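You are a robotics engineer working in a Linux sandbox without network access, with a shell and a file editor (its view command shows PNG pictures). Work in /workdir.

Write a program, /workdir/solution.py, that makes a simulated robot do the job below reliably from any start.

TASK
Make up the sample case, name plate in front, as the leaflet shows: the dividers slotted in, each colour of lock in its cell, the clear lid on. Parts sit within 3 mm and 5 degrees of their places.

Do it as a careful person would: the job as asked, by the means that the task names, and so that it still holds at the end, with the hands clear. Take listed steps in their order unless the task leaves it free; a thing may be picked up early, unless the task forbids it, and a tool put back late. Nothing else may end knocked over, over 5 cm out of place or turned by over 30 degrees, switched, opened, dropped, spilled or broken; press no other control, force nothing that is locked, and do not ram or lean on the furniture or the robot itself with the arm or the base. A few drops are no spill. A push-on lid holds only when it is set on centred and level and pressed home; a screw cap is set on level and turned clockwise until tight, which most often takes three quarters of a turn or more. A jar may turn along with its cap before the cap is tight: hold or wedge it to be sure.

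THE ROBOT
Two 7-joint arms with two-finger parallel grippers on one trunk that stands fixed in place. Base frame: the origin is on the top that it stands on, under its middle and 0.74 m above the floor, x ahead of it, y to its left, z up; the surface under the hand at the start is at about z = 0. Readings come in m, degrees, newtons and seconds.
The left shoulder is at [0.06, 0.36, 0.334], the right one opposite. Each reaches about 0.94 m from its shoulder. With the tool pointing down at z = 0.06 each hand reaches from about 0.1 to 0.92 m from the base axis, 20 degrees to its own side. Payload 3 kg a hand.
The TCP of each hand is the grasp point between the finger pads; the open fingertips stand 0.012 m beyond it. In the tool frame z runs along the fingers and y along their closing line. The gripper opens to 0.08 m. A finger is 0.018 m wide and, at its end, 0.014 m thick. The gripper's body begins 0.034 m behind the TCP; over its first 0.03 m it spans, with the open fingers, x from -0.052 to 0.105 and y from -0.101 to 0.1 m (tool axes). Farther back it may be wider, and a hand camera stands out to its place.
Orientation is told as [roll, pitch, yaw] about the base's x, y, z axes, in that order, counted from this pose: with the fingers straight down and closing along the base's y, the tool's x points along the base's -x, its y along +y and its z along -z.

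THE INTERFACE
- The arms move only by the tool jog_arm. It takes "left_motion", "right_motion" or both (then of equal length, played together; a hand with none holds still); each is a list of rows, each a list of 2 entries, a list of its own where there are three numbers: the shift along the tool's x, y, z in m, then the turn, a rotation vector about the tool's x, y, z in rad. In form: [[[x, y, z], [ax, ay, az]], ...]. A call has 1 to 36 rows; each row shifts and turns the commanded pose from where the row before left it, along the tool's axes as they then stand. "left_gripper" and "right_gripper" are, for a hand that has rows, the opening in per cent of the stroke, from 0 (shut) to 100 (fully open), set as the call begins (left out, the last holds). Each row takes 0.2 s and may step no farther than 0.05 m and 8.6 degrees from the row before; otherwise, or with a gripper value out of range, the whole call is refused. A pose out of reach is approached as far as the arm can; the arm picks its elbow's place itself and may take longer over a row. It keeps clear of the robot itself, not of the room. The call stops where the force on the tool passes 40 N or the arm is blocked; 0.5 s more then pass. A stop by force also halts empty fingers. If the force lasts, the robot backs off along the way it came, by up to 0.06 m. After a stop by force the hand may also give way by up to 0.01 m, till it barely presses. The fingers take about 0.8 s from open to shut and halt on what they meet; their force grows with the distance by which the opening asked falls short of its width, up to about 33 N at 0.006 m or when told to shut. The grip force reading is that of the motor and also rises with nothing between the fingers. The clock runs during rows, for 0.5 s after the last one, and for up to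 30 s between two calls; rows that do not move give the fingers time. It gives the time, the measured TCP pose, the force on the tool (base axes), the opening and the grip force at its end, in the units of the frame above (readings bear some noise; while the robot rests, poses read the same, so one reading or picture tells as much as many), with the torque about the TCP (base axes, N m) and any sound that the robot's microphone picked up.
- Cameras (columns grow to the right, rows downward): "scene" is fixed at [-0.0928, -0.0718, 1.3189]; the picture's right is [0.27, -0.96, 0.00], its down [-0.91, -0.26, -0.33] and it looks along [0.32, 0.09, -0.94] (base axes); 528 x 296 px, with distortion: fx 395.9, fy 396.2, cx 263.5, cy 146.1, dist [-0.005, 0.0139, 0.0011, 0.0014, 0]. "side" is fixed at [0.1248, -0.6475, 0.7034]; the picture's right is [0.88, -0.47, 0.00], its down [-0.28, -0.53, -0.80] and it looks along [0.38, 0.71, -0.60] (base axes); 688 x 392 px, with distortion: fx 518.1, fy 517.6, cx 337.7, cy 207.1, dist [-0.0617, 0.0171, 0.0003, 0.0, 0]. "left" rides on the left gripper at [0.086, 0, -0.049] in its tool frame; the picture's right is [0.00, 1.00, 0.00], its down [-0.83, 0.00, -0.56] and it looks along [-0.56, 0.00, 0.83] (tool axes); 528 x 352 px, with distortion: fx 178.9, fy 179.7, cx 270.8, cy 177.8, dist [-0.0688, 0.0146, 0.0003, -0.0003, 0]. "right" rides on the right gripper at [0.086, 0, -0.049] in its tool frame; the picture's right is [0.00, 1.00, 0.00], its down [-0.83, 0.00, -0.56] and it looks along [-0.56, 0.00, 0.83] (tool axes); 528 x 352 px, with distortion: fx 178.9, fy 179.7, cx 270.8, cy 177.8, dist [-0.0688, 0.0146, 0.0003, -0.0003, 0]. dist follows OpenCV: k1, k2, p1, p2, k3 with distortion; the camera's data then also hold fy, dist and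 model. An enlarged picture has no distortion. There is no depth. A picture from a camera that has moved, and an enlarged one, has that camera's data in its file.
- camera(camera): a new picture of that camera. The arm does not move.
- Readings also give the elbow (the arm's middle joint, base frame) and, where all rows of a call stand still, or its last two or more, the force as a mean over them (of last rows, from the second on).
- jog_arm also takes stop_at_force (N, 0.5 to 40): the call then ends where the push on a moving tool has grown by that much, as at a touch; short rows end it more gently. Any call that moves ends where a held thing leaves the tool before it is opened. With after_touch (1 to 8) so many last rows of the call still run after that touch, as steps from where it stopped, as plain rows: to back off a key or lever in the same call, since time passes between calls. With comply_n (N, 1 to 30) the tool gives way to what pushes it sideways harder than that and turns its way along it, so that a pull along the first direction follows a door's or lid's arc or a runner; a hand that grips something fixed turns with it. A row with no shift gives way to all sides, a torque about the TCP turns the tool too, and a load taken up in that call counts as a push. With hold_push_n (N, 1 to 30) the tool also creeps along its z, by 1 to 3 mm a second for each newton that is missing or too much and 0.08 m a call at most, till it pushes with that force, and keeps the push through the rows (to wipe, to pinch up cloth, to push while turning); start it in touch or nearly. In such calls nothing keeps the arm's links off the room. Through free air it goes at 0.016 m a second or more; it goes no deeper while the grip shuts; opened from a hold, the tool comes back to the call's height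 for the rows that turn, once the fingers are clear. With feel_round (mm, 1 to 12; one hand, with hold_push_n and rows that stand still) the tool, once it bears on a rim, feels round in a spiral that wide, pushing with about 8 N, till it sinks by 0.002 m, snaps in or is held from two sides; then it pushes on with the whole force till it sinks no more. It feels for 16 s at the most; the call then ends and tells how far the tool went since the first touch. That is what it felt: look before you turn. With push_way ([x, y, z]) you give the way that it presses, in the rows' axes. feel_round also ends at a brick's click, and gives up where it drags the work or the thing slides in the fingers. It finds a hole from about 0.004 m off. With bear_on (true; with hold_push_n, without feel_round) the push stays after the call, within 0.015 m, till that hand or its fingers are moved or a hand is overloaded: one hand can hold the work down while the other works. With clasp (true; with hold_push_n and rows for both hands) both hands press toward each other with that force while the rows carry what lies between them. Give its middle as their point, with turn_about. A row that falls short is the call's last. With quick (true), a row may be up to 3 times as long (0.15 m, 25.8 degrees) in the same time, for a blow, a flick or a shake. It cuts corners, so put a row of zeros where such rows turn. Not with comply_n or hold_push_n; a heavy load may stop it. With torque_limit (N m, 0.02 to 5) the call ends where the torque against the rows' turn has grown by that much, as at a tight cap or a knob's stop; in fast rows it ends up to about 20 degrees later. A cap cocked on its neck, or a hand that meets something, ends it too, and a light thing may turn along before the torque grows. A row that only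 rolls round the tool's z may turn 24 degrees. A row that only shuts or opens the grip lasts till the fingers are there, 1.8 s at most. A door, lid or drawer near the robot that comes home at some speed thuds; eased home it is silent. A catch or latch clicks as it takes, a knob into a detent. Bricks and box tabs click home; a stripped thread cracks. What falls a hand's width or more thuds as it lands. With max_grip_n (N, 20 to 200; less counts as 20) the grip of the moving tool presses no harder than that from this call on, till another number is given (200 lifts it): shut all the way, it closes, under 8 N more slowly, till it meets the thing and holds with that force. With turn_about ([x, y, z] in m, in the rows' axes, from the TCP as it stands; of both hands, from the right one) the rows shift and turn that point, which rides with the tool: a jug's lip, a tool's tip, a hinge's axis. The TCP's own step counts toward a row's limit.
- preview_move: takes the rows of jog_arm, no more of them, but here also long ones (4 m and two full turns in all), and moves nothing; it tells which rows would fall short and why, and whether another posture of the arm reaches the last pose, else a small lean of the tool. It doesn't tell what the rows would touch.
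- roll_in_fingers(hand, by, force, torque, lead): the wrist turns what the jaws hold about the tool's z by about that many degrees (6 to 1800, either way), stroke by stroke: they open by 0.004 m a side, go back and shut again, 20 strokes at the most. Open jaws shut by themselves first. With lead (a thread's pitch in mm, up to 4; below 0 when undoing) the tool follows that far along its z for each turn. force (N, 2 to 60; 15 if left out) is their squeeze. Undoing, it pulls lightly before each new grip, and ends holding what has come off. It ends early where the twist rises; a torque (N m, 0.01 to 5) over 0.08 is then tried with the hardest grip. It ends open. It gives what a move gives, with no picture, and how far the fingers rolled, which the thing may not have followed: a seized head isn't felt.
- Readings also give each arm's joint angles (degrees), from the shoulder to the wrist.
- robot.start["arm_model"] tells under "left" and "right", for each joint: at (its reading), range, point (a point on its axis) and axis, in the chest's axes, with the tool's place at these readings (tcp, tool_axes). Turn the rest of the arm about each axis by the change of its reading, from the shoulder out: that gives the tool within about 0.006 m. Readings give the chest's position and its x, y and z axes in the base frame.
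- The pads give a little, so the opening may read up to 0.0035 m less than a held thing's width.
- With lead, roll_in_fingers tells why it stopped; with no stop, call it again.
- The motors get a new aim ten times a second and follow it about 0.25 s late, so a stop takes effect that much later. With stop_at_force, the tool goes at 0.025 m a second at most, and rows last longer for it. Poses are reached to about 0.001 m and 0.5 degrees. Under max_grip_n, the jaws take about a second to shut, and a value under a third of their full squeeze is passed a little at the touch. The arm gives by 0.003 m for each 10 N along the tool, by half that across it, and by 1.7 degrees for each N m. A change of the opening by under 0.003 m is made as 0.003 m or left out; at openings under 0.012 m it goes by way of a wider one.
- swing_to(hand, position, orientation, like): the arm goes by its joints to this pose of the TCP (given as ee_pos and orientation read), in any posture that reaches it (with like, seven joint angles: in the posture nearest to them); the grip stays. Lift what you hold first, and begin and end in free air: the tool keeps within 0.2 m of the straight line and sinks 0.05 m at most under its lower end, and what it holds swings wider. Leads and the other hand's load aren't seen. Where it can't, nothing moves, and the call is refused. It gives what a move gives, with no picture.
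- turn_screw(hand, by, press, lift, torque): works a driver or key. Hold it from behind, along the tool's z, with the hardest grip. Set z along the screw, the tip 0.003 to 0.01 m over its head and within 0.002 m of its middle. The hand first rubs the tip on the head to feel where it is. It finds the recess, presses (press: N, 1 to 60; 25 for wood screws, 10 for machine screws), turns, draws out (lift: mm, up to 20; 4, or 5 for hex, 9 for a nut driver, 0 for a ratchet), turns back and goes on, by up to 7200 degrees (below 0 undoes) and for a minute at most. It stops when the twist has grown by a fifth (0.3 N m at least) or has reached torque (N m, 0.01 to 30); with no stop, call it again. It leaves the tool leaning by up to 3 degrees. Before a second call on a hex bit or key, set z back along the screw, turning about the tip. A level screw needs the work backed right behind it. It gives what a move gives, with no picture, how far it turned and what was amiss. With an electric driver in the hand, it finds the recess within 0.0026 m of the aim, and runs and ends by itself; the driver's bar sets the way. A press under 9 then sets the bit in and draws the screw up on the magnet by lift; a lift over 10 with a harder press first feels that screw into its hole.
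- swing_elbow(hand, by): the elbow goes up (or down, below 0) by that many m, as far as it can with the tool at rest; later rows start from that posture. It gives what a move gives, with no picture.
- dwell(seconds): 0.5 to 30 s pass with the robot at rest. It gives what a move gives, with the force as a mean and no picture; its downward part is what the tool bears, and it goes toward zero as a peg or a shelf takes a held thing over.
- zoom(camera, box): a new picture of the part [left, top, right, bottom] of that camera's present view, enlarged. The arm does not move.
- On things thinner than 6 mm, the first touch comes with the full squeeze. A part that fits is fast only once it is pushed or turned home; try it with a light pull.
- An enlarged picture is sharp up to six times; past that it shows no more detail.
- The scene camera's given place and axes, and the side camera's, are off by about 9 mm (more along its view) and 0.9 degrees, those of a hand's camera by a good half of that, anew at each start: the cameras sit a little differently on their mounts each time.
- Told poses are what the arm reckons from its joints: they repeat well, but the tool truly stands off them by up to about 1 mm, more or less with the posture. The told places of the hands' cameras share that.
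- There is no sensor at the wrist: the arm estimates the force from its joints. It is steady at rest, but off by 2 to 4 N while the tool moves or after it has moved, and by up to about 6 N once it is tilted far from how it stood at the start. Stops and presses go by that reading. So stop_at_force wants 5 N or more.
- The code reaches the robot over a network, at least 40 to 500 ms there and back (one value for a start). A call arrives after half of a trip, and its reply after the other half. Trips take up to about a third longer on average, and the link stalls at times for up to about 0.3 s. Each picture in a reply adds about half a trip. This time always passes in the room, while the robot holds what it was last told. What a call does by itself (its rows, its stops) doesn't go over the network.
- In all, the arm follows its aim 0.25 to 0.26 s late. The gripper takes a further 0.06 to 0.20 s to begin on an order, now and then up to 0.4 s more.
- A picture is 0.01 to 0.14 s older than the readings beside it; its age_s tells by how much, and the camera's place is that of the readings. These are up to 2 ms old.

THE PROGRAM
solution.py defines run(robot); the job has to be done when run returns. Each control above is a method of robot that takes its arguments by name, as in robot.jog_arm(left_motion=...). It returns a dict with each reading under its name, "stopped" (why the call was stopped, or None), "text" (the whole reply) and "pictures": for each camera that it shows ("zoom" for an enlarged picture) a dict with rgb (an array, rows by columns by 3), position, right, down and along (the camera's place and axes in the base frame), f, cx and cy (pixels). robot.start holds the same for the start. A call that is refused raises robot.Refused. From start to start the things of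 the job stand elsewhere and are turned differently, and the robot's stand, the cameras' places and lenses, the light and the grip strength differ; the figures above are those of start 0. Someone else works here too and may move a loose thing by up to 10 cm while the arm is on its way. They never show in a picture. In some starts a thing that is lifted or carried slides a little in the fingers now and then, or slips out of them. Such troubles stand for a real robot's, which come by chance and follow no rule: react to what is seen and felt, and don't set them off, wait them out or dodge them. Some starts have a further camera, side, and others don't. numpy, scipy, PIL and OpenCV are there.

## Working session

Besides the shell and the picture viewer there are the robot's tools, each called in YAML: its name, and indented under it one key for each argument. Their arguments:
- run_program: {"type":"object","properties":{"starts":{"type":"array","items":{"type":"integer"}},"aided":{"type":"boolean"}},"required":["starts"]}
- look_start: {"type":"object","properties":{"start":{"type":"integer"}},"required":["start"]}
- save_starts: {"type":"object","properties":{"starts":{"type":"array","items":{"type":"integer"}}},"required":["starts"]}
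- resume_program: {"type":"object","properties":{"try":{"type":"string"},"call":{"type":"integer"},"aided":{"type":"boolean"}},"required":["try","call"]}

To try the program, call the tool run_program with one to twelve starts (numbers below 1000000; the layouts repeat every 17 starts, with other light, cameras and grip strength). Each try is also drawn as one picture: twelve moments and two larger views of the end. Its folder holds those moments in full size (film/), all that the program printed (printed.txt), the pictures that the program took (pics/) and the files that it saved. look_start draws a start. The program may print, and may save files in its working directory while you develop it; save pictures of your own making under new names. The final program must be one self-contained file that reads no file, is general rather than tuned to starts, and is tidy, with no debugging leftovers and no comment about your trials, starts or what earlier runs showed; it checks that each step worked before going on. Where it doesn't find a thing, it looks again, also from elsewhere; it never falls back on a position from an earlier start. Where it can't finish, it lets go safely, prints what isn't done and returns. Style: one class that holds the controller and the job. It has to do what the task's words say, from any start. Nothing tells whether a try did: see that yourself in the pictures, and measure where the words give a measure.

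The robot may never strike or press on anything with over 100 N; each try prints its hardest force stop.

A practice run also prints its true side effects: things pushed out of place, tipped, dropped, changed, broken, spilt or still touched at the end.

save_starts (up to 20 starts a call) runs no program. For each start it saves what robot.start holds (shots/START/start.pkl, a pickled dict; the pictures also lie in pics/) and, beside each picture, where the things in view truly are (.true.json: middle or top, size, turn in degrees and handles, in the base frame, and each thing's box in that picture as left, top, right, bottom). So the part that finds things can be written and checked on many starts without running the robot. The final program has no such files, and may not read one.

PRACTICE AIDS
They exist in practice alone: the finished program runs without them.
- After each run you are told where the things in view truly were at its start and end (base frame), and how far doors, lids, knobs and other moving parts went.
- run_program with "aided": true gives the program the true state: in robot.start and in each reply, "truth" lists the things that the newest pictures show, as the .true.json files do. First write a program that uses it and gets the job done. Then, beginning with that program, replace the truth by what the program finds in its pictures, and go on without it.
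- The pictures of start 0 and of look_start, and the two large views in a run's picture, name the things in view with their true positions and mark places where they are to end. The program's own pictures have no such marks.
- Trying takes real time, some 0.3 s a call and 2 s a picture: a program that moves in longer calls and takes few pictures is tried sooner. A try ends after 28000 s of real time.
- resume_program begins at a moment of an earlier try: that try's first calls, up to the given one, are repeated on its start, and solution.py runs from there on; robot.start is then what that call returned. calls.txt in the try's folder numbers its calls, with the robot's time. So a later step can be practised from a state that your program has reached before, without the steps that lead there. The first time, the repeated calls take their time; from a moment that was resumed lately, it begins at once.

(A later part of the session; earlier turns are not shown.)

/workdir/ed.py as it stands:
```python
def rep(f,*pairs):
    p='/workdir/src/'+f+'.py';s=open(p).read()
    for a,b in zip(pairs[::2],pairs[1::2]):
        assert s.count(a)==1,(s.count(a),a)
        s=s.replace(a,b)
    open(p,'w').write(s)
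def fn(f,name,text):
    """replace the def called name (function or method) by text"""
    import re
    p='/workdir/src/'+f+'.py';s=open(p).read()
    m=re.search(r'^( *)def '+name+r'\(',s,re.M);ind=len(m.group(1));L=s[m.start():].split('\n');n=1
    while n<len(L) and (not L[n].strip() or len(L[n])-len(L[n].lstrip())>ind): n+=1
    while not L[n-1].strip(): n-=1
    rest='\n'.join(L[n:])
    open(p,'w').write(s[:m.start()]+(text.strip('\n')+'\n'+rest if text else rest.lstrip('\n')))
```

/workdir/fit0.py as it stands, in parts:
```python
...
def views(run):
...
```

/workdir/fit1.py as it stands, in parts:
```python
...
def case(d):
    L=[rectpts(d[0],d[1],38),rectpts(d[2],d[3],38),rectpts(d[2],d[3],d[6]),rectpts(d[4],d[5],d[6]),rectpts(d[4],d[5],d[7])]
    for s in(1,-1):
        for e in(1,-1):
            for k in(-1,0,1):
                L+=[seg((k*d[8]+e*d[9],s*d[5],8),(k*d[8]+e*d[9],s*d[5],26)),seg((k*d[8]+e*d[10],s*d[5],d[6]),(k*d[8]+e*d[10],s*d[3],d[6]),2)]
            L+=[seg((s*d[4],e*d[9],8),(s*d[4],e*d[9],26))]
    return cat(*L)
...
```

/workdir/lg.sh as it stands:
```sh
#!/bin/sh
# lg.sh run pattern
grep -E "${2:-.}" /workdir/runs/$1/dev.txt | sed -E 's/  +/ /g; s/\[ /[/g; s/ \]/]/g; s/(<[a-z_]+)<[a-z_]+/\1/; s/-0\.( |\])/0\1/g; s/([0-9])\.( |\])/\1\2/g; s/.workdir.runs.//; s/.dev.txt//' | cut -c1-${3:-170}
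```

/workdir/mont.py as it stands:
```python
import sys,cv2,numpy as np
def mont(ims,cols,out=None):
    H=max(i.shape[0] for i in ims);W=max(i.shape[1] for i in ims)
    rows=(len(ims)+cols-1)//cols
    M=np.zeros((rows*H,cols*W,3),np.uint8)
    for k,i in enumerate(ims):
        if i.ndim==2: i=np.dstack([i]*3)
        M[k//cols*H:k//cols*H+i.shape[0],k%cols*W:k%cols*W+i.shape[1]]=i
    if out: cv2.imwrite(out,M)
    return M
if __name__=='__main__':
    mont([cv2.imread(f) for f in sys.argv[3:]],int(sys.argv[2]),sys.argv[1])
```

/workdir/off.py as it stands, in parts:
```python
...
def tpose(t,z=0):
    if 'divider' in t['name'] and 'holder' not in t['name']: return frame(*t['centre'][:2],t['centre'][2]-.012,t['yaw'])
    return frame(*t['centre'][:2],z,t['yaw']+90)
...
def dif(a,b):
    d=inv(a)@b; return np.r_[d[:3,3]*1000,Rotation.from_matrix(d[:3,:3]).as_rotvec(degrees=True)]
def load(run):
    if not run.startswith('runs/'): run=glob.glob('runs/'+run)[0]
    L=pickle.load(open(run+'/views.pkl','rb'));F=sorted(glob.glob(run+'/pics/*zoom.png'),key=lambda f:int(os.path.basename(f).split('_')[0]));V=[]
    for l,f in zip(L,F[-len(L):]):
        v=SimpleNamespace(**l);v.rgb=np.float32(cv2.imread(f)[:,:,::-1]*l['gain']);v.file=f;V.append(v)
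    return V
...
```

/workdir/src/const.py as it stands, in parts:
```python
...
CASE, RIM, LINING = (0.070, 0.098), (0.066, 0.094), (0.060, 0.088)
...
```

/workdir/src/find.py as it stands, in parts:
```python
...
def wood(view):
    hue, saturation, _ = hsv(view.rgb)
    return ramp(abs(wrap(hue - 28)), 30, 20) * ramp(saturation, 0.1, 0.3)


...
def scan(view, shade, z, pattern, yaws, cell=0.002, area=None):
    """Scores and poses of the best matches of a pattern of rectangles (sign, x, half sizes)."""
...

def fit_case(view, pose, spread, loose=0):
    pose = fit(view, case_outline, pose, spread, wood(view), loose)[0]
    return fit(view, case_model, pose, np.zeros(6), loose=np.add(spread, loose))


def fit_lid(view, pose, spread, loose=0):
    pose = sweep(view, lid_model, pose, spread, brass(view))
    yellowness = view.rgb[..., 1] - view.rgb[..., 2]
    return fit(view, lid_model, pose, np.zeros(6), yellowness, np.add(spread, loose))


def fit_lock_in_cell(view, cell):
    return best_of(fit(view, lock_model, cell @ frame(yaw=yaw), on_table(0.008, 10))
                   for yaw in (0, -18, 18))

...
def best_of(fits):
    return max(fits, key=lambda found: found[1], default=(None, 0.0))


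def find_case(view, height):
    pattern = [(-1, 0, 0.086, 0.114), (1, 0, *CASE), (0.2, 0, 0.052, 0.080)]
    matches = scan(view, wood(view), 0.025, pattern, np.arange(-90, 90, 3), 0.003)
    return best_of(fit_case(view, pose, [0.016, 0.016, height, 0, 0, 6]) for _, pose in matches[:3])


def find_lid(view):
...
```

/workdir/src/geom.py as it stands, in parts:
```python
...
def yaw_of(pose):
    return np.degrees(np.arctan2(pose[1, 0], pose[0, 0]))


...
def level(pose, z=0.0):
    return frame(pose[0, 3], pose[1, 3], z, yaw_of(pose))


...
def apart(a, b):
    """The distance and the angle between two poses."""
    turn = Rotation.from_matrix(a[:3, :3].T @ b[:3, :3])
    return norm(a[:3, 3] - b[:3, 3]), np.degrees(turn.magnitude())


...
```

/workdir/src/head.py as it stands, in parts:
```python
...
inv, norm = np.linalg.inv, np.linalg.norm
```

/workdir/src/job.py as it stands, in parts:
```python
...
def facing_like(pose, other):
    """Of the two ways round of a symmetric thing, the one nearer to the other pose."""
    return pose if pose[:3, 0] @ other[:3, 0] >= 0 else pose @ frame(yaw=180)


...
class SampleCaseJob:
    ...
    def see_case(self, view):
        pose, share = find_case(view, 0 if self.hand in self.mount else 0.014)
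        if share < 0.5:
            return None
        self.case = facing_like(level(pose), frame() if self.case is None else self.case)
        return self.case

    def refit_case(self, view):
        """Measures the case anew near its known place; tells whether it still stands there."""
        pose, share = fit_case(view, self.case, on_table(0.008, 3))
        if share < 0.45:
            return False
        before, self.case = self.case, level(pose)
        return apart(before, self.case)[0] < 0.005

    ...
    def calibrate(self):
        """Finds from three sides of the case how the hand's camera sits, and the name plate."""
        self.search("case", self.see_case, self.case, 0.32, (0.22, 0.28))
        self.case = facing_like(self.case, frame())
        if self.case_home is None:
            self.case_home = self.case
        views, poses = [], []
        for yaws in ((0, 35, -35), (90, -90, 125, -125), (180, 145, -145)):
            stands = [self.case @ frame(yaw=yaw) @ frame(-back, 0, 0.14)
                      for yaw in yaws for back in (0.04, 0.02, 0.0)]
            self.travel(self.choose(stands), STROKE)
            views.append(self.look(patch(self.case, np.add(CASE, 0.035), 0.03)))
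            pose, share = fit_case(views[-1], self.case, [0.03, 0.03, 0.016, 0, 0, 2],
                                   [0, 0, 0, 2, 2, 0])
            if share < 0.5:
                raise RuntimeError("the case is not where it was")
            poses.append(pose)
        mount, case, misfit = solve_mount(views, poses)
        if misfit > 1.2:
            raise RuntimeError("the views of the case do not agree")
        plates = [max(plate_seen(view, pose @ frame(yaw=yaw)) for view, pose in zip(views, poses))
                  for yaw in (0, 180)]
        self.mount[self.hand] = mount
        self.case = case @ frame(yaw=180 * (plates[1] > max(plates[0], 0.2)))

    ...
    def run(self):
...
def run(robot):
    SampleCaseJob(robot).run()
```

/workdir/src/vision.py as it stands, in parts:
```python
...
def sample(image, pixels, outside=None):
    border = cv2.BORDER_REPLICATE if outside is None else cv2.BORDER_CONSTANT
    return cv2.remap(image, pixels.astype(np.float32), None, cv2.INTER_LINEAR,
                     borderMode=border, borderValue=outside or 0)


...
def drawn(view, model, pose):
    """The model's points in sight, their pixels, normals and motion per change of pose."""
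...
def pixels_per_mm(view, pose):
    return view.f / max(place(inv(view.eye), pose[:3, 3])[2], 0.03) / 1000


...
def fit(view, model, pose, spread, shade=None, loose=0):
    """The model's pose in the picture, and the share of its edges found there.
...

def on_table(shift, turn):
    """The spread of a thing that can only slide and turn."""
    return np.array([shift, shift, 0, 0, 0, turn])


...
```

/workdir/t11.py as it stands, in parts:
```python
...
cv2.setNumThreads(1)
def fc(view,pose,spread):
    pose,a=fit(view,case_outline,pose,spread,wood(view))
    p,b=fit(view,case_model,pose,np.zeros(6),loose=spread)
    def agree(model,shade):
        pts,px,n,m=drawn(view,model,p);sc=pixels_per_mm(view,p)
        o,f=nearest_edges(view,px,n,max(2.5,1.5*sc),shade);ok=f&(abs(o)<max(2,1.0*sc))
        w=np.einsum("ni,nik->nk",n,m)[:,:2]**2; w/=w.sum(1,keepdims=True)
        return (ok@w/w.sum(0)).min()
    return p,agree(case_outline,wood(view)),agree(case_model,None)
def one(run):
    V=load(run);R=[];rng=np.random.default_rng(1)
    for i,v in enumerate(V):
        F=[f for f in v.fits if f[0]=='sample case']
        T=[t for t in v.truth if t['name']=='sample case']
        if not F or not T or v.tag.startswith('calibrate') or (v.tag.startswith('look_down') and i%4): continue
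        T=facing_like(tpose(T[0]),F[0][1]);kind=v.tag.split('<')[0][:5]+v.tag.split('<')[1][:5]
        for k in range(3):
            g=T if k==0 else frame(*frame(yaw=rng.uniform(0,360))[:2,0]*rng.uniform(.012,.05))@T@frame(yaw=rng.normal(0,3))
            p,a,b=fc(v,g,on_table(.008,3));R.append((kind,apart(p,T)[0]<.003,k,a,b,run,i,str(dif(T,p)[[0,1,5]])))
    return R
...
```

```bash
cd /workdir && python3 - <<'E'
from ed import *
fn('find','fit_case','''def fit_case(view, pose, spread, loose=0):
    """The case's pose, and how well wood ends at the worse of its two pairs of sides."""
    shade = wood(view)
    pose = fit(view, case_outline, pose, spread, shade, loose)[0]
    pose = fit(view, case_model, pose, np.zeros(6), loose=np.add(spread, loose))[0]
    _, pixels, normals, motion = drawn(view, case_outline, pose)
    if len(pixels) < 12:
        return pose, 0.0
    step = normals * max(2.5, 2 * pixels_per_mm(view, pose))
    inside, outside = sample(shade, np.array([pixels + step, pixels - step]))
    weights = np.einsum("ni,nik->nk", normals, motion)[:, :2] ** 2 + 1e-9
    weights /= weights.sum(1, keepdims=True)
    return pose, min((inside - outside > 0.3) @ weights / np.maximum(weights.sum(0), 15))
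''')
fn('find','find_case','''def find_case(view, height):
    pattern = [(-1, 0, 0.086, 0.114), (1, 0, *CASE), (0.2, 0, 0.052, 0.080)]
    matches = [match for yaws in (range(-45, 45, 3), range(45, 135, 3))
               for match in scan(view, wood(view), 0.025, pattern, yaws, 0.003)[:2]]
    return best_of(fit_case(view, pose, [0.025, 0.025, height, 0, 0, 8]) for _, pose in matches)
''')
s=open('t11.py').read()
s=s.replace("agree(case_model,None)","fit_case(view,p,spread)[1]").replace("r[3]","r[4]")
open('t11.py','w').write(s)
E
OMP_NUM_THREADS=1 python3 t11.py
cat > t12.py <<'E'
from off import *
from multiprocessing import Pool
cv2.setNumThreads(1)
def one(run):
    V=load(run);R=[]
    for i,v in enumerate(V):
        T=[t for t in v.truth or [] if t['name']=='sample case']
        if not T: continue
        T=tpose(T[0]);t=time.time()
        if v.tag.startswith('calibrate'):
            p,q=fit_case(v,v.fits[0][1],[0.03, 0.03, 0.016, 0, 0, 2],[0, 0, 0, 2, 2, 0]);k='cal'
        elif v.tag.startswith('hover') and not v.fits:
            v.area=v.case[:2,3],.14;p,q=find_case(v,0);k='hov'
        elif v.tag.startswith(('look_down<search<calib','look_down<search<insp')):
            v.area=v.eye[:2,3],.25;p,q=find_case(v,.014*('calib' in v.tag));k='top'
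        else: continue
        R.append((k,run[5:],i,round(float(q),2),dif(T,facing_like(p,T))[[0,1,5]].round(1),round(time.time()-t,1)))
    return R
if __name__=='__main__':
    R=sum(Pool(2).map(one,sorted(glob.glob('runs/025*')+glob.glob('runs/01[45]*'))),[])
    for k in ('cal','hov','top'):
        S=[r for r in R if r[0]==k];print(k,len(S))
        for r in sorted(S,key=lambda r:r[3])[:(12 if k=='hov' else 4)]+sorted(S,key=lambda r:-norm(r[4]))[:2]: print('  ',*r)
E
OMP_NUM_THREADS=1 python3 t12.py
```

```text
hoverinser 48 good min [0.76 0.77 0.77] 5% [0.8  0.79 0.8 ] med [0.95 0.96 0.94] 93 bad max [0.4  1.   0.51] 95% [0.08 0.99 0.5 ]
hoverlay_l 98 good min [0.48 0.63 0.66] 5% [0.71 0.77 0.72] med [0.9  0.92 0.91] 189 bad max [0.35 1.   0.63] 95% [0.23 0.96 0.5 ]
hoverput_l 12 good min [0.72 0.44 0.6 ] 5% [0.74 0.59 0.66] med [0.92 0.92 0.92] 23 bad max [0.32 0.93 0.6 ] 95% [0.31 0.93 0.55]
look_inspe 87 good min [0.57 0.77 0.74] 5% [0.74 0.91 0.8 ] med [1. 1. 1.] 173 bad max [0.84 1.   0.84] 95% [0.23 1.   0.5 ]
slantinspe 48 good min [0.88 0.93 0.9 ] 5% [0.9  0.93 0.92] med [0.98 0.96 0.96] 95 bad max [0.26 1.   0.52] 95% [0.11 1.   0.5 ]
[(0.44, '64', 117), (0.63, '55', 43), (0.65, '55', 37), (0.71, '55', 49), (0.72, '44', 116), (0.72, '55', 55), (0.76, '64', 34), (0.77, '44', 27), (0.77, '53', 112), (0.77, '53', 128)]
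[(1.0, '67', 14, '[ 0.61 -9.12  0.09]'), (1.0, '67', 19, '[ 0.41 10.59  0.07]'), (1.0, '67', 19, '[0.41 8.35 0.04]'), (1.0, '67', 100, '[-10.42   6.22  -7.15]'), (1.0, '67', 104, '[-7.24  5.01 -5.73]'), (1.0, '67', 116, '[-4.52 -0.16  0.18]')]
cal 180
   cal 015_start5 3 0.7 [2.7 4.  0.3] 0.2
   cal 014_start5 3 0.74 [2.8 4.  0.3] 0.2
   cal 014_start15 3 0.85 [-5.4 -2.5 -0.2] 0.2
   cal 015_start36 6 0.87 [ 2.2 -5.3 -0.8] 0.2
   cal 015_start37 1 0.95 [10.3  4.3 -0.4] 0.2
   cal 015_start37 2 1.0 [ 4.9 -9.4 -0.4] 0.3
hov 3
   hov 025_start53 100 0.95 [ 0.2 -0.2  0. ] 1.3
   hov 025_start53 90 1.0 [-0.3  0.2  0.5] 1.1
   hov 025_start53 91 1.0 [-0.7 -0.2  0.2] 0.8
   hov 025_start53 91 1.0 [-0.7 -0.2  0.2] 0.8
   hov 025_start53 90 1.0 [-0.3  0.2  0.5] 1.1
top 64
   top 025_start52 123 0.98 [2.  0.1 0.6] 0.8
   top 014_start10 0 1.0 [ 2.7 -2.8  0.1] 1.7
   top 014_start10 4 1.0 [-3.4  1.9  0.3] 1.7
   top 014_start13 0 1.0 [ 9.  -0.1  0.3] 1.6
   top 015_start37 0 1.0 [10.7  3.4 -0.4] 1.5
   top 025_start53 0 1.0 [ 9.6 -0.8 -0.8] 1.1
```

```bash
cd /workdir && python3 - <<'E'
s=open('t11.py').read()
a=s.index('def fc');b=s.index('def one')
s=s[:a]+'''def fc(view,pose,spread):
    p,q=fit_case(view,pose,spread);return p,q,q
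'''+s[b:]
open('t11.py','w').write(s)
E
OMP_NUM_THREADS=1 python3 t11.py; python3 off.py 025_start64 117 025_start55 43 025_start52 120 121 122 123
```

```text
hoverinser 48 good min [0.77 0.77 0.77] 5% [0.79 0.79 0.79] med [0.96 0.96 0.96] 93 bad max [0.16 0.16 0.16] 95% [0.05 0.05 0.05]
hoverlay_l 98 good min [0.63 0.63 0.63] 5% [0.77 0.77 0.77] med [0.92 0.92 0.92] 189 bad max [0.28 0.28 0.28] 95% [0.08 0.08 0.08]
hoverput_l 12 good min [0.44 0.44 0.44] 5% [0.59 0.59 0.59] med [0.92 0.92 0.92] 23 bad max [0.36 0.36 0.36] 95% [0.24 0.24 0.24]
look_inspe 87 good min [0.77 0.77 0.77] 5% [0.91 0.91 0.91] med [1. 1. 1.] 173 bad max [0.84 0.84 0.84] 95% [0.16 0.16 0.16]
slantinspe 48 good min [0.93 0.93 0.93] 5% [0.93 0.93 0.93] med [0.96 0.96 0.96] 95 bad max [0.24 0.24 0.24] 95% [0.06 0.06 0.06]
[(0.44, '64', 117), (0.63, '55', 43), (0.65, '55', 37), (0.71, '55', 49), (0.72, '44', 116), (0.72, '55', 55), (0.76, '64', 34), (0.77, '44', 27), (0.77, '53', 112), (0.77, '53', 128)]
[(0.28, '44', 87, '[-8.82 -1.51 -5.74]'), (0.3, '53', 116, '[  0.56 -43.77  -0.56]'), (0.36, '66', 112, '[-2.41  2.06 -1.95]'), (0.36, '67', 114, '[30.07 -0.05 -0.1 ]'), (0.8, '64', 48, '[  2.54 -56.97   0.38]'), (0.84, '59', 48, '[  1.78 -56.38   0.81]')]
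```

View /workdir/v/a.png

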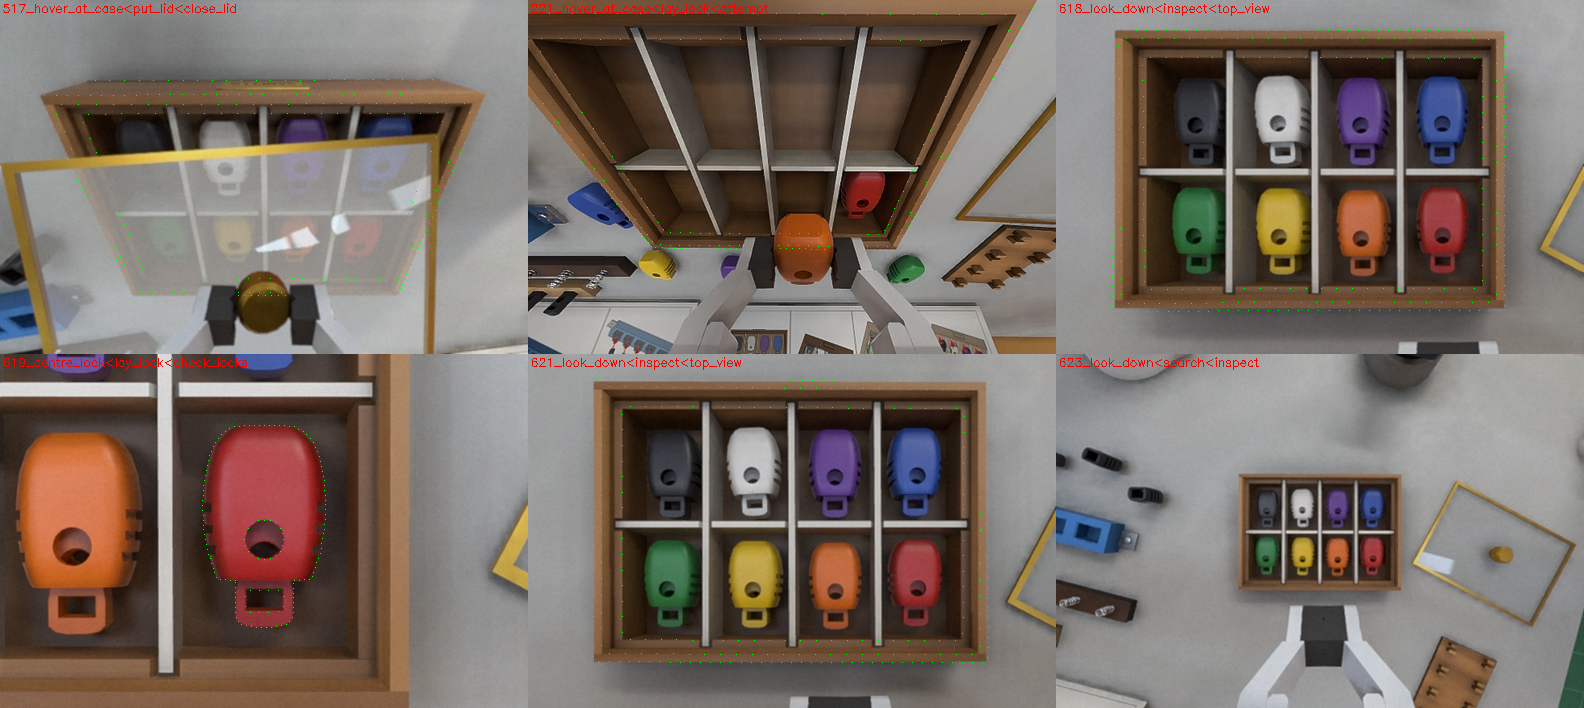

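```bash
cd /workdir && cat > t13.py <<'E'
from off import *
from multiprocessing import Pool
import sys
cv2.setNumThreads(1)
def one(run):
    V=load(run);R=[]
    for i,v in enumerate(V):
        F=[f for f in v.fits if f[0]=='sample case']
        T=[t for t in v.truth if t['name']=='sample case']
        if not F or not T or v.tag.startswith('calibrate'): continue
        T=facing_like(tpose(T[0]),F[0][1]);kind=v.tag.split('<')[0][:5]+v.tag.split('<')[1][:5]
        if apart(T,v.case)[0]>.008: continue
        sp=on_table(.008,3);p=fit(v,case_outline,v.case,sp,wood(v))[0]
        a=fit(v,case_model,p,np.zeros(6),loose=sp);b=fit(v,case_model,p,on_table(.004,1),loose=sp);c=fit(v,case_model,v.case,np.zeros(6),loose=sp)
        R.append((kind,run[9:],i,[apart(T,x[0])[0]*1000 for x in (a,b,best_of([a,b]),best_of([a,b,c]))],[x[1] for x in (a,b,c)]))
    return R
if __name__=='__main__':
    R=sum(Pool(2).map(one,sorted(sum([glob.glob(f'runs/{a}*') for a in sys.argv[1:]],[]))),[])
    for kind in sorted({r[0] for r in R}):
        g=np.array([r[3] for r in R if r[0]==kind]);print(kind,len(g),'max',g.max(0),'mean',g.mean(0),'>1.7',(g>1.7).sum(0))
    for r in R:
        if max(r[3])>2: print(*r[:3],np.array(r[3]),np.array(r[4]))
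E
OMP_NUM_THREADS=1 python3 t13.py 025 015
```

```text
hoverinser 116 max [2.97 2.97 2.97 2.97] mean [0.8 0.8 0.8 0.8] >1.7 [4 4 4 4]
hoverlay_l 191 max [3.05 3.05 3.05 3.05] mean [0.83 0.86 0.86 0.86] >1.7 [9 9 9 9]
hoverput_l 22 max [1.61 1.61 1.61 1.61] mean [0.77 0.77 0.77 0.77] >1.7 [0 0 0 0]
look_inspe 515 max [3.   3.   3.   2.93] mean [1.09 1.09 1.09 1.09] >1.7 [49 49 49 48]
slantinspe 107 max [2.06 2.06 2.06 2.06] mean [0.81 0.81 0.81 0.81] >1.7 [4 4 4 4]
look_inspe start41 88 [2.2 2.2 2.2 2.2] [0.94 0.94 0.94]
hoverinser start48 21 [2.97 2.97 2.97 2.97] [0.85 0.85 0.85]
hoverinser start48 26 [2.22 2.22 2.22 2.22] [0.81 0.81 0.81]
hoverlay_l start48 36 [3.05 3.05 3.05 3.05] [0.85 0.85 0.54]
hoverlay_l start48 42 [2.47 2.47 2.47 2.47] [0.85 0.85 0.85]
look_inspe start52 118 [2.2  2.2  2.2  1.33] [0.51 0.51 0.51]
look_inspe start52 120 [2.51 2.51 2.51 2.51] [0.53 0.53 0.53]
look_inspe start52 122 [1.71 1.71 1.71 2.29] [0.42 0.42 0.53]
look_inspe start52 124 [2.02 2.02 2.02 2.02] [0.51 0.51 0.51]
look_inspe start52 126 [2.12 2.23 2.23 2.23] [0.49 0.52 0.52]
look_inspe start52 130 [2.31 2.31 2.31 2.31] [0.57 0.57 0.56]
slantinspe start64 31 [2.06 2.06 2.06 2.06] [0.86 0.86 0.86]
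hoverlay_l start64 34 [2.18 2.18 2.18 2.18] [0.82 0.82 0.82]
look_inspe start64 36 [2.67 2.67 2.67 2.67] [0.56 0.56 0.54]
look_inspe start64 42 [2.42 2.42 2.42 2.41] [0.62 0.62 0.63]
look_inspe start64 48 [2.29 2.29 2.29 2.26] [0.81 0.81 0.83]
hoverlay_l start64 61 [2.19 2.19 2.19 2.19] [0.7 0.7 0.7]
look_inspe start64 63 [2.69 2.69 2.69 2.69] [0.81 0.8  0.81]
look_inspe start64 69 [2.59 2.59 2.59 2.59] [0.94 0.94 0.94]
look_inspe start64 75 [2.41 2.41 2.41 2.41] [0.96 0.96 0.96]
look_inspe start64 77 [2.19 2.19 2.19 2.19] [0.95 0.95 0.95]
look_inspe start64 79 [2.22 2.22 2.22 2.22] [0.97 0.97 0.97]
look_inspe start64 81 [2.07 2.07 2.07 2.07] [0.97 0.97 0.97]
look_inspe start64 91 [2.11 2.11 2.11 2.11] [0.97 0.97 0.97]
look_inspe start64 93 [3.   3.   3.   2.85] [0.59 0.59 0.59]
look_inspe start64 95 [2.68 2.68 2.68 2.68] [0.76 0.76 0.76]
look_inspe start64 97 [2.1 2.1 2.1 2.1] [0.94 0.94 0.94]
look_inspe start64 101 [2.93 2.93 2.93 2.93] [0.83 0.83 0.83]
look_inspe start64 103 [2.46 2.46 2.46 2.46] [0.98 0.98 0.99]
look_inspe start64 105 [2.35 2.35 2.35 2.35] [0.97 0.97 0.97]
look_inspe start64 107 [2.06 2.06 2.06 2.06] [0.98 0.98 0.98]
look_inspe start64 109 [2.3 2.3 2.3 2.3] [0.97 0.97 0.97]
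look_inspe start64 111 [2.27 2.27 2.27 2.27] [0.93 0.93 0.93]
look_inspe start64 119 [2.07 2.07 2.07 2.07] [0.91 0.91 0.91]
```

```bash
cd /workdir && for r in 025_start52 025_start64 015_start48; do ./lg.sh $r 'fit calib|mount' 120; done; cat > t14.py <<'E'
from off import *
for run,I in (('025_start52',(35,118,120,122,126,130,134)),('025_start64',(31,36,42,63,93,101))):
    V=load(run)
    for i in I:
        v=V[i];T=facing_like(tpose([t for t in v.truth if t['name']=='sample case'][0]),v.case)
        p,q=fit(v,case_model,v.case,[.004,.004,.006,0,0,0],loose=[0,0,0,0,0,1]);p2,q2=fit(v,case_model,v.case,[.004,.004,.006,0,0,0],loose=[0,0,0,1,1,1]);print(run,i,v.side,round(yaw_of(v.hand)),dif(T,p),round(q,2),dif(T,p2),round(q2,2))
E
python3 t14.py
```

```text
[1 t15] fit calibrate<calibrate_hand le case [-0.2 -0.1 -0.4 0.1 -0.2 0] 0.91 err [-0.7 0.6 -5.7] -0.5 tilt 0
[2 t20] fit calibrate<calibrate_hand le case [0 0.4 -0.3 -0.1 0.2 0] 0.93 err [1.8 1.2 -5.5] -0.5 tilt 0
[3 t26] fit calibrate<calibrate_hand le case [0.1 0.2 -0.4 -0.1 0.1 -0.1] 0.92 err [2.1 -1.1 -5.9] -0.5 tilt 0
[3 t26] solve_mount 0.35
[3 t26] mount left [-2.1 3.6 -4 -0.2 0.2 0.1] [264.8 -45.3 0 0 0 14.5]
[5 t47] fit calibrate<calibrate_hand le case [-0.1 -0.1 -0.5 0 -0.2 -0.1] 0.92 err [4.5 -1.9 3] -0.6 tilt 0
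[6 t53] fit calibrate<calibrate_hand le case [-0.1 -0.4 -0.4 0 0.1 0] 0.96 err [3.1 3.9 3.1] -0.6 tilt 0
[7 t58] fit calibrate<calibrate_hand le case [0 0.1 -0.3 0 0.1 -0.2] 0.93 err [-3 2.5 3] -0.6 tilt 0
[7 t58] solve_mount 0.18
[7 t58] mount right [3.2 -5.8 0.9 -0.4 0 0] [264.8 -44.7 0 0 0 14.4]
[1 t15] fit calibrate<calibrate_hand le case [-0.1 0 -0.5 0 0 -0.1] 0.89 err [-1.7 2.3 0.1] 0.4 tilt 0
[2 t20] fit calibrate<calibrate_hand le case [-0.1 0.2 -0.4 -0.1 0.3 0] 0.93 err [2.8 2.4 0.1] 0.4 tilt 0
[3 t25] fit calibrate<calibrate_hand le case [0 0 -0.2 0.1 0.2 0.1] 0.92 err [2.8 -2.1 -0.1] 0.4 tilt 0
[3 t25] solve_mount 0.29
[3 t25] mount left [-2 1.1 1.6 -0.3 0.1 0.1] [271.6 14.1 0 0 0 -14.6]
[5 t46] fit calibrate<calibrate_hand le case [-0.1 0 -0.7 -0.1 -0.2 -0.2] 0.82 err [9.3 -4.1 -9.2] 0.4 tilt 0
[6 t51] fit calibrate<calibrate_hand le case [-0.1 -0.6 -0.3 0 -0.1 -0.1] 0.84 err [6.3 8.1 -9.3] 0.4 tilt 0
[7 t56] fit calibrate<calibrate_hand le case [0 0 -0.3 0.1 0.4 0.1] 0.86 err [-6.4 4.5 -9.2] 0.4 tilt 0
[7 t56] solve_mount 0.37
[7 t56] mount right [2.3 -1.7 -12.5 0.1 0 0] [272.6 14.3 0 0 0 -14.5]
[1 t16] fit calibrate<calibrate_hand le case [0.1 0 -0.7 0.1 -0.1 0] 0.87 err [0.8 1.4 -2.7] 0.7 tilt 0
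[2 t21] fit calibrate<calibrate_hand le case [-0.2 0.4 -0.5 -0.1 0.4 -0.1] 0.84 err [3.6 -0.5 -2.7] 0.8 tilt 0
[3 t26] fit calibrate<calibrate_hand le case [0 0 -0.3 0.2 0.4 0] 0.84 err [1.8 -3.4 -2.4] 0.8 tilt 0
[3 t26] solve_mount 0.23
[3 t26] mount left [-3.4 0.4 -1.7 -0.4 0.3 0.2] [252.3 62 0 0 0 -4.2]
[5 t47] fit calibrate<calibrate_hand le case [0.2 0 -0.8 0.1 -0.1 0] 0.82 err [3.7 -1.6 -3.1] -0.2 tilt 0
[6 t52] fit calibrate<calibrate_hand le case [-0.2 -0.6 -0.4 0 0 -0.1] 0.82 err [1.3 2.7 -2.9] -0.2 tilt 0
[7 t56] fit calibrate<calibrate_hand le case [-0.2 0 -0.4 0.2 0.5 0] 0.76 err [-3.1 0.5 -3.1] -0.1 tilt 0
[7 t56] solve_mount 0.35
[7 t56] mount right [0.1 -1.1 -4.4 0 0.2 0.1] [251.4 62.4 0 0 0 -5.2]
025_start52 35 right 14 [ 0.55  0.29 -0.09  0.    0.   -0.5 ] 0.86 [ 0.46  0.23  0.2   0.18  0.16 -0.5 ] 0.87
025_start52 118 left 15 [ 1.49  0.38 -1.32  0.   -0.    0.51] 0.99 [ 1.59  0.41 -1.14  0.15 -0.34  0.51] 0.98
025_start52 120 left 15 [ 1.57  0.05 -1.61  0.   -0.    0.48] 0.99 [ 1.68  0.08 -1.42  0.13 -0.35  0.49] 0.99
025_start52 122 left 15 [ 1.49  0.07 -1.36  0.   -0.    0.51] 0.99 [ 1.57  0.05 -1.26  0.12 -0.29  0.49] 0.99
025_start52 126 left 15 [ 1.33  0.01 -1.32  0.   -0.    0.52] 0.97 [ 1.39 -0.01 -1.26  0.15 -0.29  0.5 ] 0.99
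025_start52 130 left 15 [ 1.99  0.12 -1.01  0.   -0.    0.46] 0.98 [ 2.07  0.13 -0.9   0.16 -0.25  0.45] 0.98
025_start52 134 left 15 [ 1.43  0.09 -0.58  0.   -0.    0.53] 0.95 [ 1.51  0.08 -0.65  0.1  -0.3   0.51] 0.96
025_start64 31 right 30 [ 1.86  1.08 -0.23 -0.   -0.    0.43] 0.85 [ 1.91  1.06 -0.23 -0.08 -0.11  0.41] 0.85
025_start64 36 right -14 [ 2.32  0.49 -0.8   0.   -0.    0.49] 0.98 [ 2.4   0.51 -0.65  0.14 -0.23  0.5 ] 0.98
025_start64 42 right -14 [ 2.15  0.56 -0.77  0.   -0.    0.48] 0.98 [ 2.21  0.53 -0.69  0.18 -0.22  0.46] 0.98
025_start64 63 right -14 [ 2.4   0.96 -0.5   0.   -0.    0.45] 0.96 [ 2.48  0.96 -0.42  0.11 -0.2   0.45] 0.96
025_start64 93 right -14 [ 2.73  0.08 -0.8   0.   -0.    0.45] 0.99 [ 2.81  0.11 -0.64  0.15 -0.22  0.45] 0.99
025_start64 101 right -14 [ 2.78  0.56 -0.55  0.   -0.    0.44] 0.97 [ 2.83  0.56 -0.4   0.18 -0.12  0.44] 0.97
```

```bash
cd /workdir && python3 - <<'E'
from ed import *
rep('find','inside - outside > 0.3','inside > 0.05 + 1.5 * outside','''    pose = fit(view, case_model, pose, np.zeros(6), loose=np.add(spread, loose))[0]
''','''    pose = fit(view, case_model, pose, [0.002, 0.002, 0.004, 0, 0, 0], loose=spread + loose)[0]
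''','fit_case(view, pose, [0.025, 0.025, height, 0, 0, 8])','fit_case(view, pose, on_table(0.025, 8, height))')
rep('vision','''def on_table(shift, turn):
    """The spread of a thing that can only slide and turn."""
    return np.array([shift, shift, 0, 0, 0, turn])''','''def on_table(shift, turn, height=0.0):
    """The spread of a thing that stays level."""
    return np.array([shift, shift, height, 0, 0, turn])''')
rep('job','''fit_case(views[-1], self.case, [0.03, 0.03, 0.016, 0, 0, 2],
                                   [0, 0, 0, 2, 2, 0])''','''fit_case(views[-1], self.case, on_table(0.03, 2, 0.016),
                                   [0, 0, 0, 2, 2, 0])''')
s=open('t11.py').read().replace("glob.glob('runs/025*')","glob.glob('runs/025*')+glob.glob('runs/015*')").replace("k,a,b,run","k,apart(p,T)[0]*1000,b,run");open('t11.py','w').write(s)
E
OMP_NUM_THREADS=1 python3 t11.py
```

```text
hoverinser 116 good min [0.04 0.77 0.44] 5% [0.3  0.81 0.61] med [0.74 0.96 0.85] 223 bad max [57.4  0.5 28.7] 95% [51.78  0.1  25.89]
hoverlay_l 191 good min [0.08 0.61 0.45] 5% [0.31 0.75 0.59] med [0.75 0.92 0.84] 374 bad max [58.96  0.89 29.48] 95% [51.07  0.17 25.54]
hoverput_l 22 good min [0.25 0.77 0.59] 5% [0.38 0.85 0.65] med [0.75 0.92 0.84] 43 bad max [53.09  0.32 26.56] 95% [51.6   0.26 25.82]
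look_inspe 142 good min [0.17 0.77 0.58] 5% [0.4  0.86 0.66] med [1.05 1.   1.02] 283 bad max [58.88  0.84 29.44] 95% [52.78  0.17 26.39]
slantinspe 107 good min [0.17 0.86 0.58] 5% [0.27 0.92 0.62] med [0.84 0.96 0.9 ] 210 bad max [64.24  0.41 32.12] 95% [51.84  0.09 25.93]
[(0.61, '37', 72), (0.63, '55', 37), (0.65, '36', 34), (0.67, '55', 43), (0.68, '23', 47), (0.71, '55', 49), (0.72, '23', 42), (0.73, '23', 34), (0.73, '23', 52), (0.73, '55', 55)]
[(0.51, '25', 79, '[1.24 5.38 0.38]'), (0.75, '37', 72, '[ 0.89  2.92 -0.72]'), (0.8, '25', 52, '[  0.47 -56.09   0.39]'), (0.8, '64', 48, '[  2.48 -56.74   0.44]'), (0.84, '59', 48, '[  1.71 -56.35   0.82]'), (0.89, '48', 36, '[ 2.71 -1.39  0.78]')]
```

```bash
cd /workdir && cat > t14.py <<'E'
from off import *
from multiprocessing import Pool
def one(run):
    V=load(run);R=[]
    for i,v in enumerate(V):
        if not v.tag.startswith('hover') or not v.fits: continue
        T=facing_like(tpose([t for t in v.truth if t['name']=='sample case'][0]),v.case)
        if apart(T,v.case)[0]>.008: continue
        p,q=fit_case(v,v.case,on_table(.008,3),[0,0,.002,0,0,0]);d=dif(level(v.fits[0][2]),p)
        R.append((run[9:],i,d[:3],dif(T,p)[:2],dif(T,v.fits[0][2])[:2],round(v.fits[0][3],2)))
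    return R
R=sum(Pool(2).map(one,glob.glob('runs/025*')+glob.glob('runs/015*')),[])
D=np.array([r[2] for r in R]);print(D.mean(0),D.std(0));print([np.sqrt(np.mean([r[k]**2 for r in R],0)) for k in (3,4)])
for r in sorted(R,key=lambda r:-norm(r[2][:2]))[:8]: print(*r)
E
OMP_NUM_THREADS=1 python3 t14.py
```

```text
[-0.02 -0.02  0.03] [0.09 0.15 0.21]
[array([0.74, 0.53]), array([0.74, 0.55])]
start50 78 [-0.43 -1.09  0.62] [0.31 0.21] [0.74 1.3 ] 0.59
start54 89 [-0.34 -0.86  0.51] [0.31 0.28] [0.65 1.13] 0.74
start53 108 [-0.33 -0.85  0.54] [-0.21  0.59] [0.12 1.44] 0.52
start48 78 [-0.34 -0.82  0.47] [ 0.14 -0.28] [0.48 0.54] 0.65
start37 93 [-0.29  0.64  0.47] [0.45 0.17] [ 0.73 -0.47] 0.72
start64 55 [ 0.25 -0.61  0.45] [1.07 0.44] [0.81 1.05] 0.71
start66 90 [-0.26 -0.61  0.39] [0.36 0.11] [0.63 0.72] 0.67
start36 76 [-0.28 -0.59  0.38] [1.1  0.15] [1.39 0.73] 0.77
```

```bash
cd /workdir && ./lg.sh 025_start52 '^\[(10[4-9]) ' 140; ./lg.sh 025_start54 . 140 | grep -B5 -A8 slipped; awk '$2>1055 && $2<1068' runs/025_start52/calls.txt | tr '\n' ';'
```

```text
[104 t1033] find_lock black [504 37.6 -27.3] 0.70
[105 t1050] fit fetch_lock<lay_lock le lock [1.3 -0.9 0 0 0 0.2] 0.83 err [0.7 -0.8 0] -0.1 tilt 0
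[105 t1056] feel grasp<fetch_lock 0.0 [0.9 -0.2 0 0 -0.4 0.1] [-1.7, -0.3, 3.4]
[105 t1058] grasp left [0.8 -0.1 0 0 -0.4 0.1] 0.0278 [18.6, 34.8, 15.1, 124.7, -22.7, 22.6, 25.1]
[105 t1060] STOP follow<travel stopped in row 7 (left hand): the held thing left the tool; the commanded pose is now the measured one [0.415
[105 t1064] TROUBLE it slipped out of the fingers left 
[106 t1074] find_lock black [441.7 2.7 -167.9] 0.43
[107 t1077] find_lock black [436.2 2.2 -15.9] 0.72
[108 t1088] find_lock black [439.9 3.4 -17.8] 0.61
[109 t1094] fit fetch_lock<lay_lock le lock [-0.6 -0.7 0 0 0 0.2] 0.76 err [0.1 -1 0] -0.6 tilt 0
[109 t1100] feel grasp<fetch_lock -0.2 [0.6 0.3 -0.2 0.1 0 0.1] [-0.8, -2.3, 3.7]
[109 t1102] grasp left [0.5 0.4 -0.1 0.1 0 0.1] 0.0279 [29.3, 31.5, 11.6, 130.6, -18.9, 19.4, 39.5]
[111 t908] find_lid [287.1 188.8 3.2] 1.00
[112 t913] fit put_lid<close_lid ase lid [-0.5 -0.6 0 0 0 0] 0.59 err [-0.4 -0.8 -0.5] -0.8 tilt 0
[112 t922] feel grasp<put_lid -0.7 [-0.2 -0.2 -1 0.1 0.2 -0.4] [0.3, 0.3, 0.7]
[112 t924] grasp left [-0.3 -0.1 -0.9 0.1 0.2 -0.4] 0.0214 [-17.1, 23.8, 39.8, 155.7, -0.6, 35.8, 27.7]
[112 t924] STOP follow<move stopped in row 6 (left hand): the held thing left the tool; the commanded pose is now the measured one [0.2858, 
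[112 t928] TROUBLE it slipped out of the fingers left 
[113 t931] find_lid [287.4 188.8 3.5] 1.00
[114 t936] fit put_lid<close_lid ase lid [-0.6 -0.6 0 0 0 0] 0.61 err [-0.2 -0.8 -0.5] -0.5 tilt 0
[114 t942] feel grasp<put_lid 0.1 [-0.8 -0.2 -0.4 -0.1 0 0.2] [0.3, 3.0, 0.8]
[114 t944] grasp left [-0.8 -0.1 -0.4 -0.1 0 0.2] 0.0214 [-17.5, 23.6, 40.2, 155.9, -0.3, 35.4, 28.2]
[115 t951] fit refit_case<hover_at_case le case [-0.2 -0.1 0 0 0 -0.1] 0.84 err [0.3 1.2 0] -0.6 tilt 0
[116 t951] fit put_lid<close_lid ase lid [0 1.4 -1 -0.5 3 2.2] 0.08 err [9.4 -0.3 5.8] 8.7 tilt 33
[116 t951] fit put_lid<close_lid ase lid [-5.1 4.1 -0.3 -3.6 0.4 -0.1] 0.16 err [-7.2 6.2 -3.4] 6.1 tilt 33
[116 t951] fit put_lid<close_lid ase lid [-1.5 1.6 -0.6 -1.6 7.1 4.4] 0.47 err [-4 4.1 0.6] 0.2 tilt 33
487 1055.9 s jog_arm;488 1058.0 s jog_arm;489 1060.5 s jog_arm;490 1062.5 s jog_arm;491 1064.3 s dwell;
```

```bash
cd /workdir && ./lg.sh 025_start54 '^\[(11[6-9]|12[0-9]) ' 140 | grep -vE "fit put_lid.* 0\.[0-3][0-9] err"; python3 off.py 025_start54 115 116 118; grep -h "fit put_lid" runs/0{14,15,25}*/dev.txt | sed 's/.*tilt//' | sort -n | uniq -c | tr '\n' ';'
```

```text
[116 t951] fit put_lid<close_lid ase lid [-1.5 1.6 -0.6 -1.6 7.1 4.4] 0.47 err [-4 4.1 0.6] 0.2 tilt 33
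[116 t951] fit put_lid<close_lid ase lid [0.4 1.5 0.5 -1.4 3.3 1.1] 0.52 err [-4.6 3.7 2] 0.3 tilt 33
[116 t951] fit put_lid<close_lid ase lid [0.6 -2.5 -2.7 0 7.9 -0.1] 1.00 err [-0.3 -0.1 1.2] -0.3 tilt 33
[116 t951] fit put_lid<close_lid ase lid [0.3 -0.3 -1.8 0.1 3.9 -0.1] 1.00 err [-0.3 -0.1 1.2] -0.3 tilt 33
[116 t951] fit put_lid<close_lid ase lid [0 -0.3 0.5 0.1 -0.1 -0.1] 1.00 err [-0.3 -0.1 1.2] -0.3 tilt 33
[116 t951] fit put_lid<close_lid ase lid [-0.7 0.4 -2.6 0.1 -4.1 -0.1] 1.00 err [-0.3 -0.2 1.2] -0.3 tilt 33
[116 t951] fit put_lid<close_lid ase lid [0.2 -2 0.9 0.7 -3.6 -0.1] 0.47 err [2.1 -0.2 -1] -0.3 tilt 33
[116 t951] fit put_lid<close_lid ase lid [0.1 -0.9 -0.8 1.1 -4 0] 0.42 err [2.4 -3 0.4] -0.3 tilt 33
[116 t958] STOP follow<move stopped in row 7 (left hand): the force on the tool changed by as much as was asked; the commanded pose now li [
[116 t962] STOP follow<move stopped in row 2 (left hand): the force on the tool changed by as much as was asked; the commanded pose now li [
[116 t965] feel put_lid<close_lid 3.7 [-2.3 -0.4 2.9 0.1 -0.1 0] [0.3, 2.0, 0.3]
[117 t972] fit refit_case<inspect le case [-0.1 -0.1 0 0 0 0] 0.88 err [0.8 0.8 0] -0.4 tilt 0
[117 t972] fit lid_on_case<close_lid ase lid [-0.1 -0.2 0 0 0 -0.1] 0.86 err [0.7 0.4 0.5] -0.5 tilt 0
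[117 t972] STEP put the lid on True
[117 t979] END [('lon', '1.1', '0', '0', '0.4', '-1.0'), ('sho', '0.9', '0', '0', '0.5', '0.8'), ('sho', '1.1', '0', '0', '1.0', '0.4'), ('s
    253  0;     13  1;      1  3;      1  17;     13  27;     13  33;     13  34;     13  44;Traceback (most recent call last):
  File "/workdir/off.py", line 44, in <module>
    else: ims.append(shown(V[int(a)]))
                           ~^^^^^^^^
IndexError: list index out of range
```

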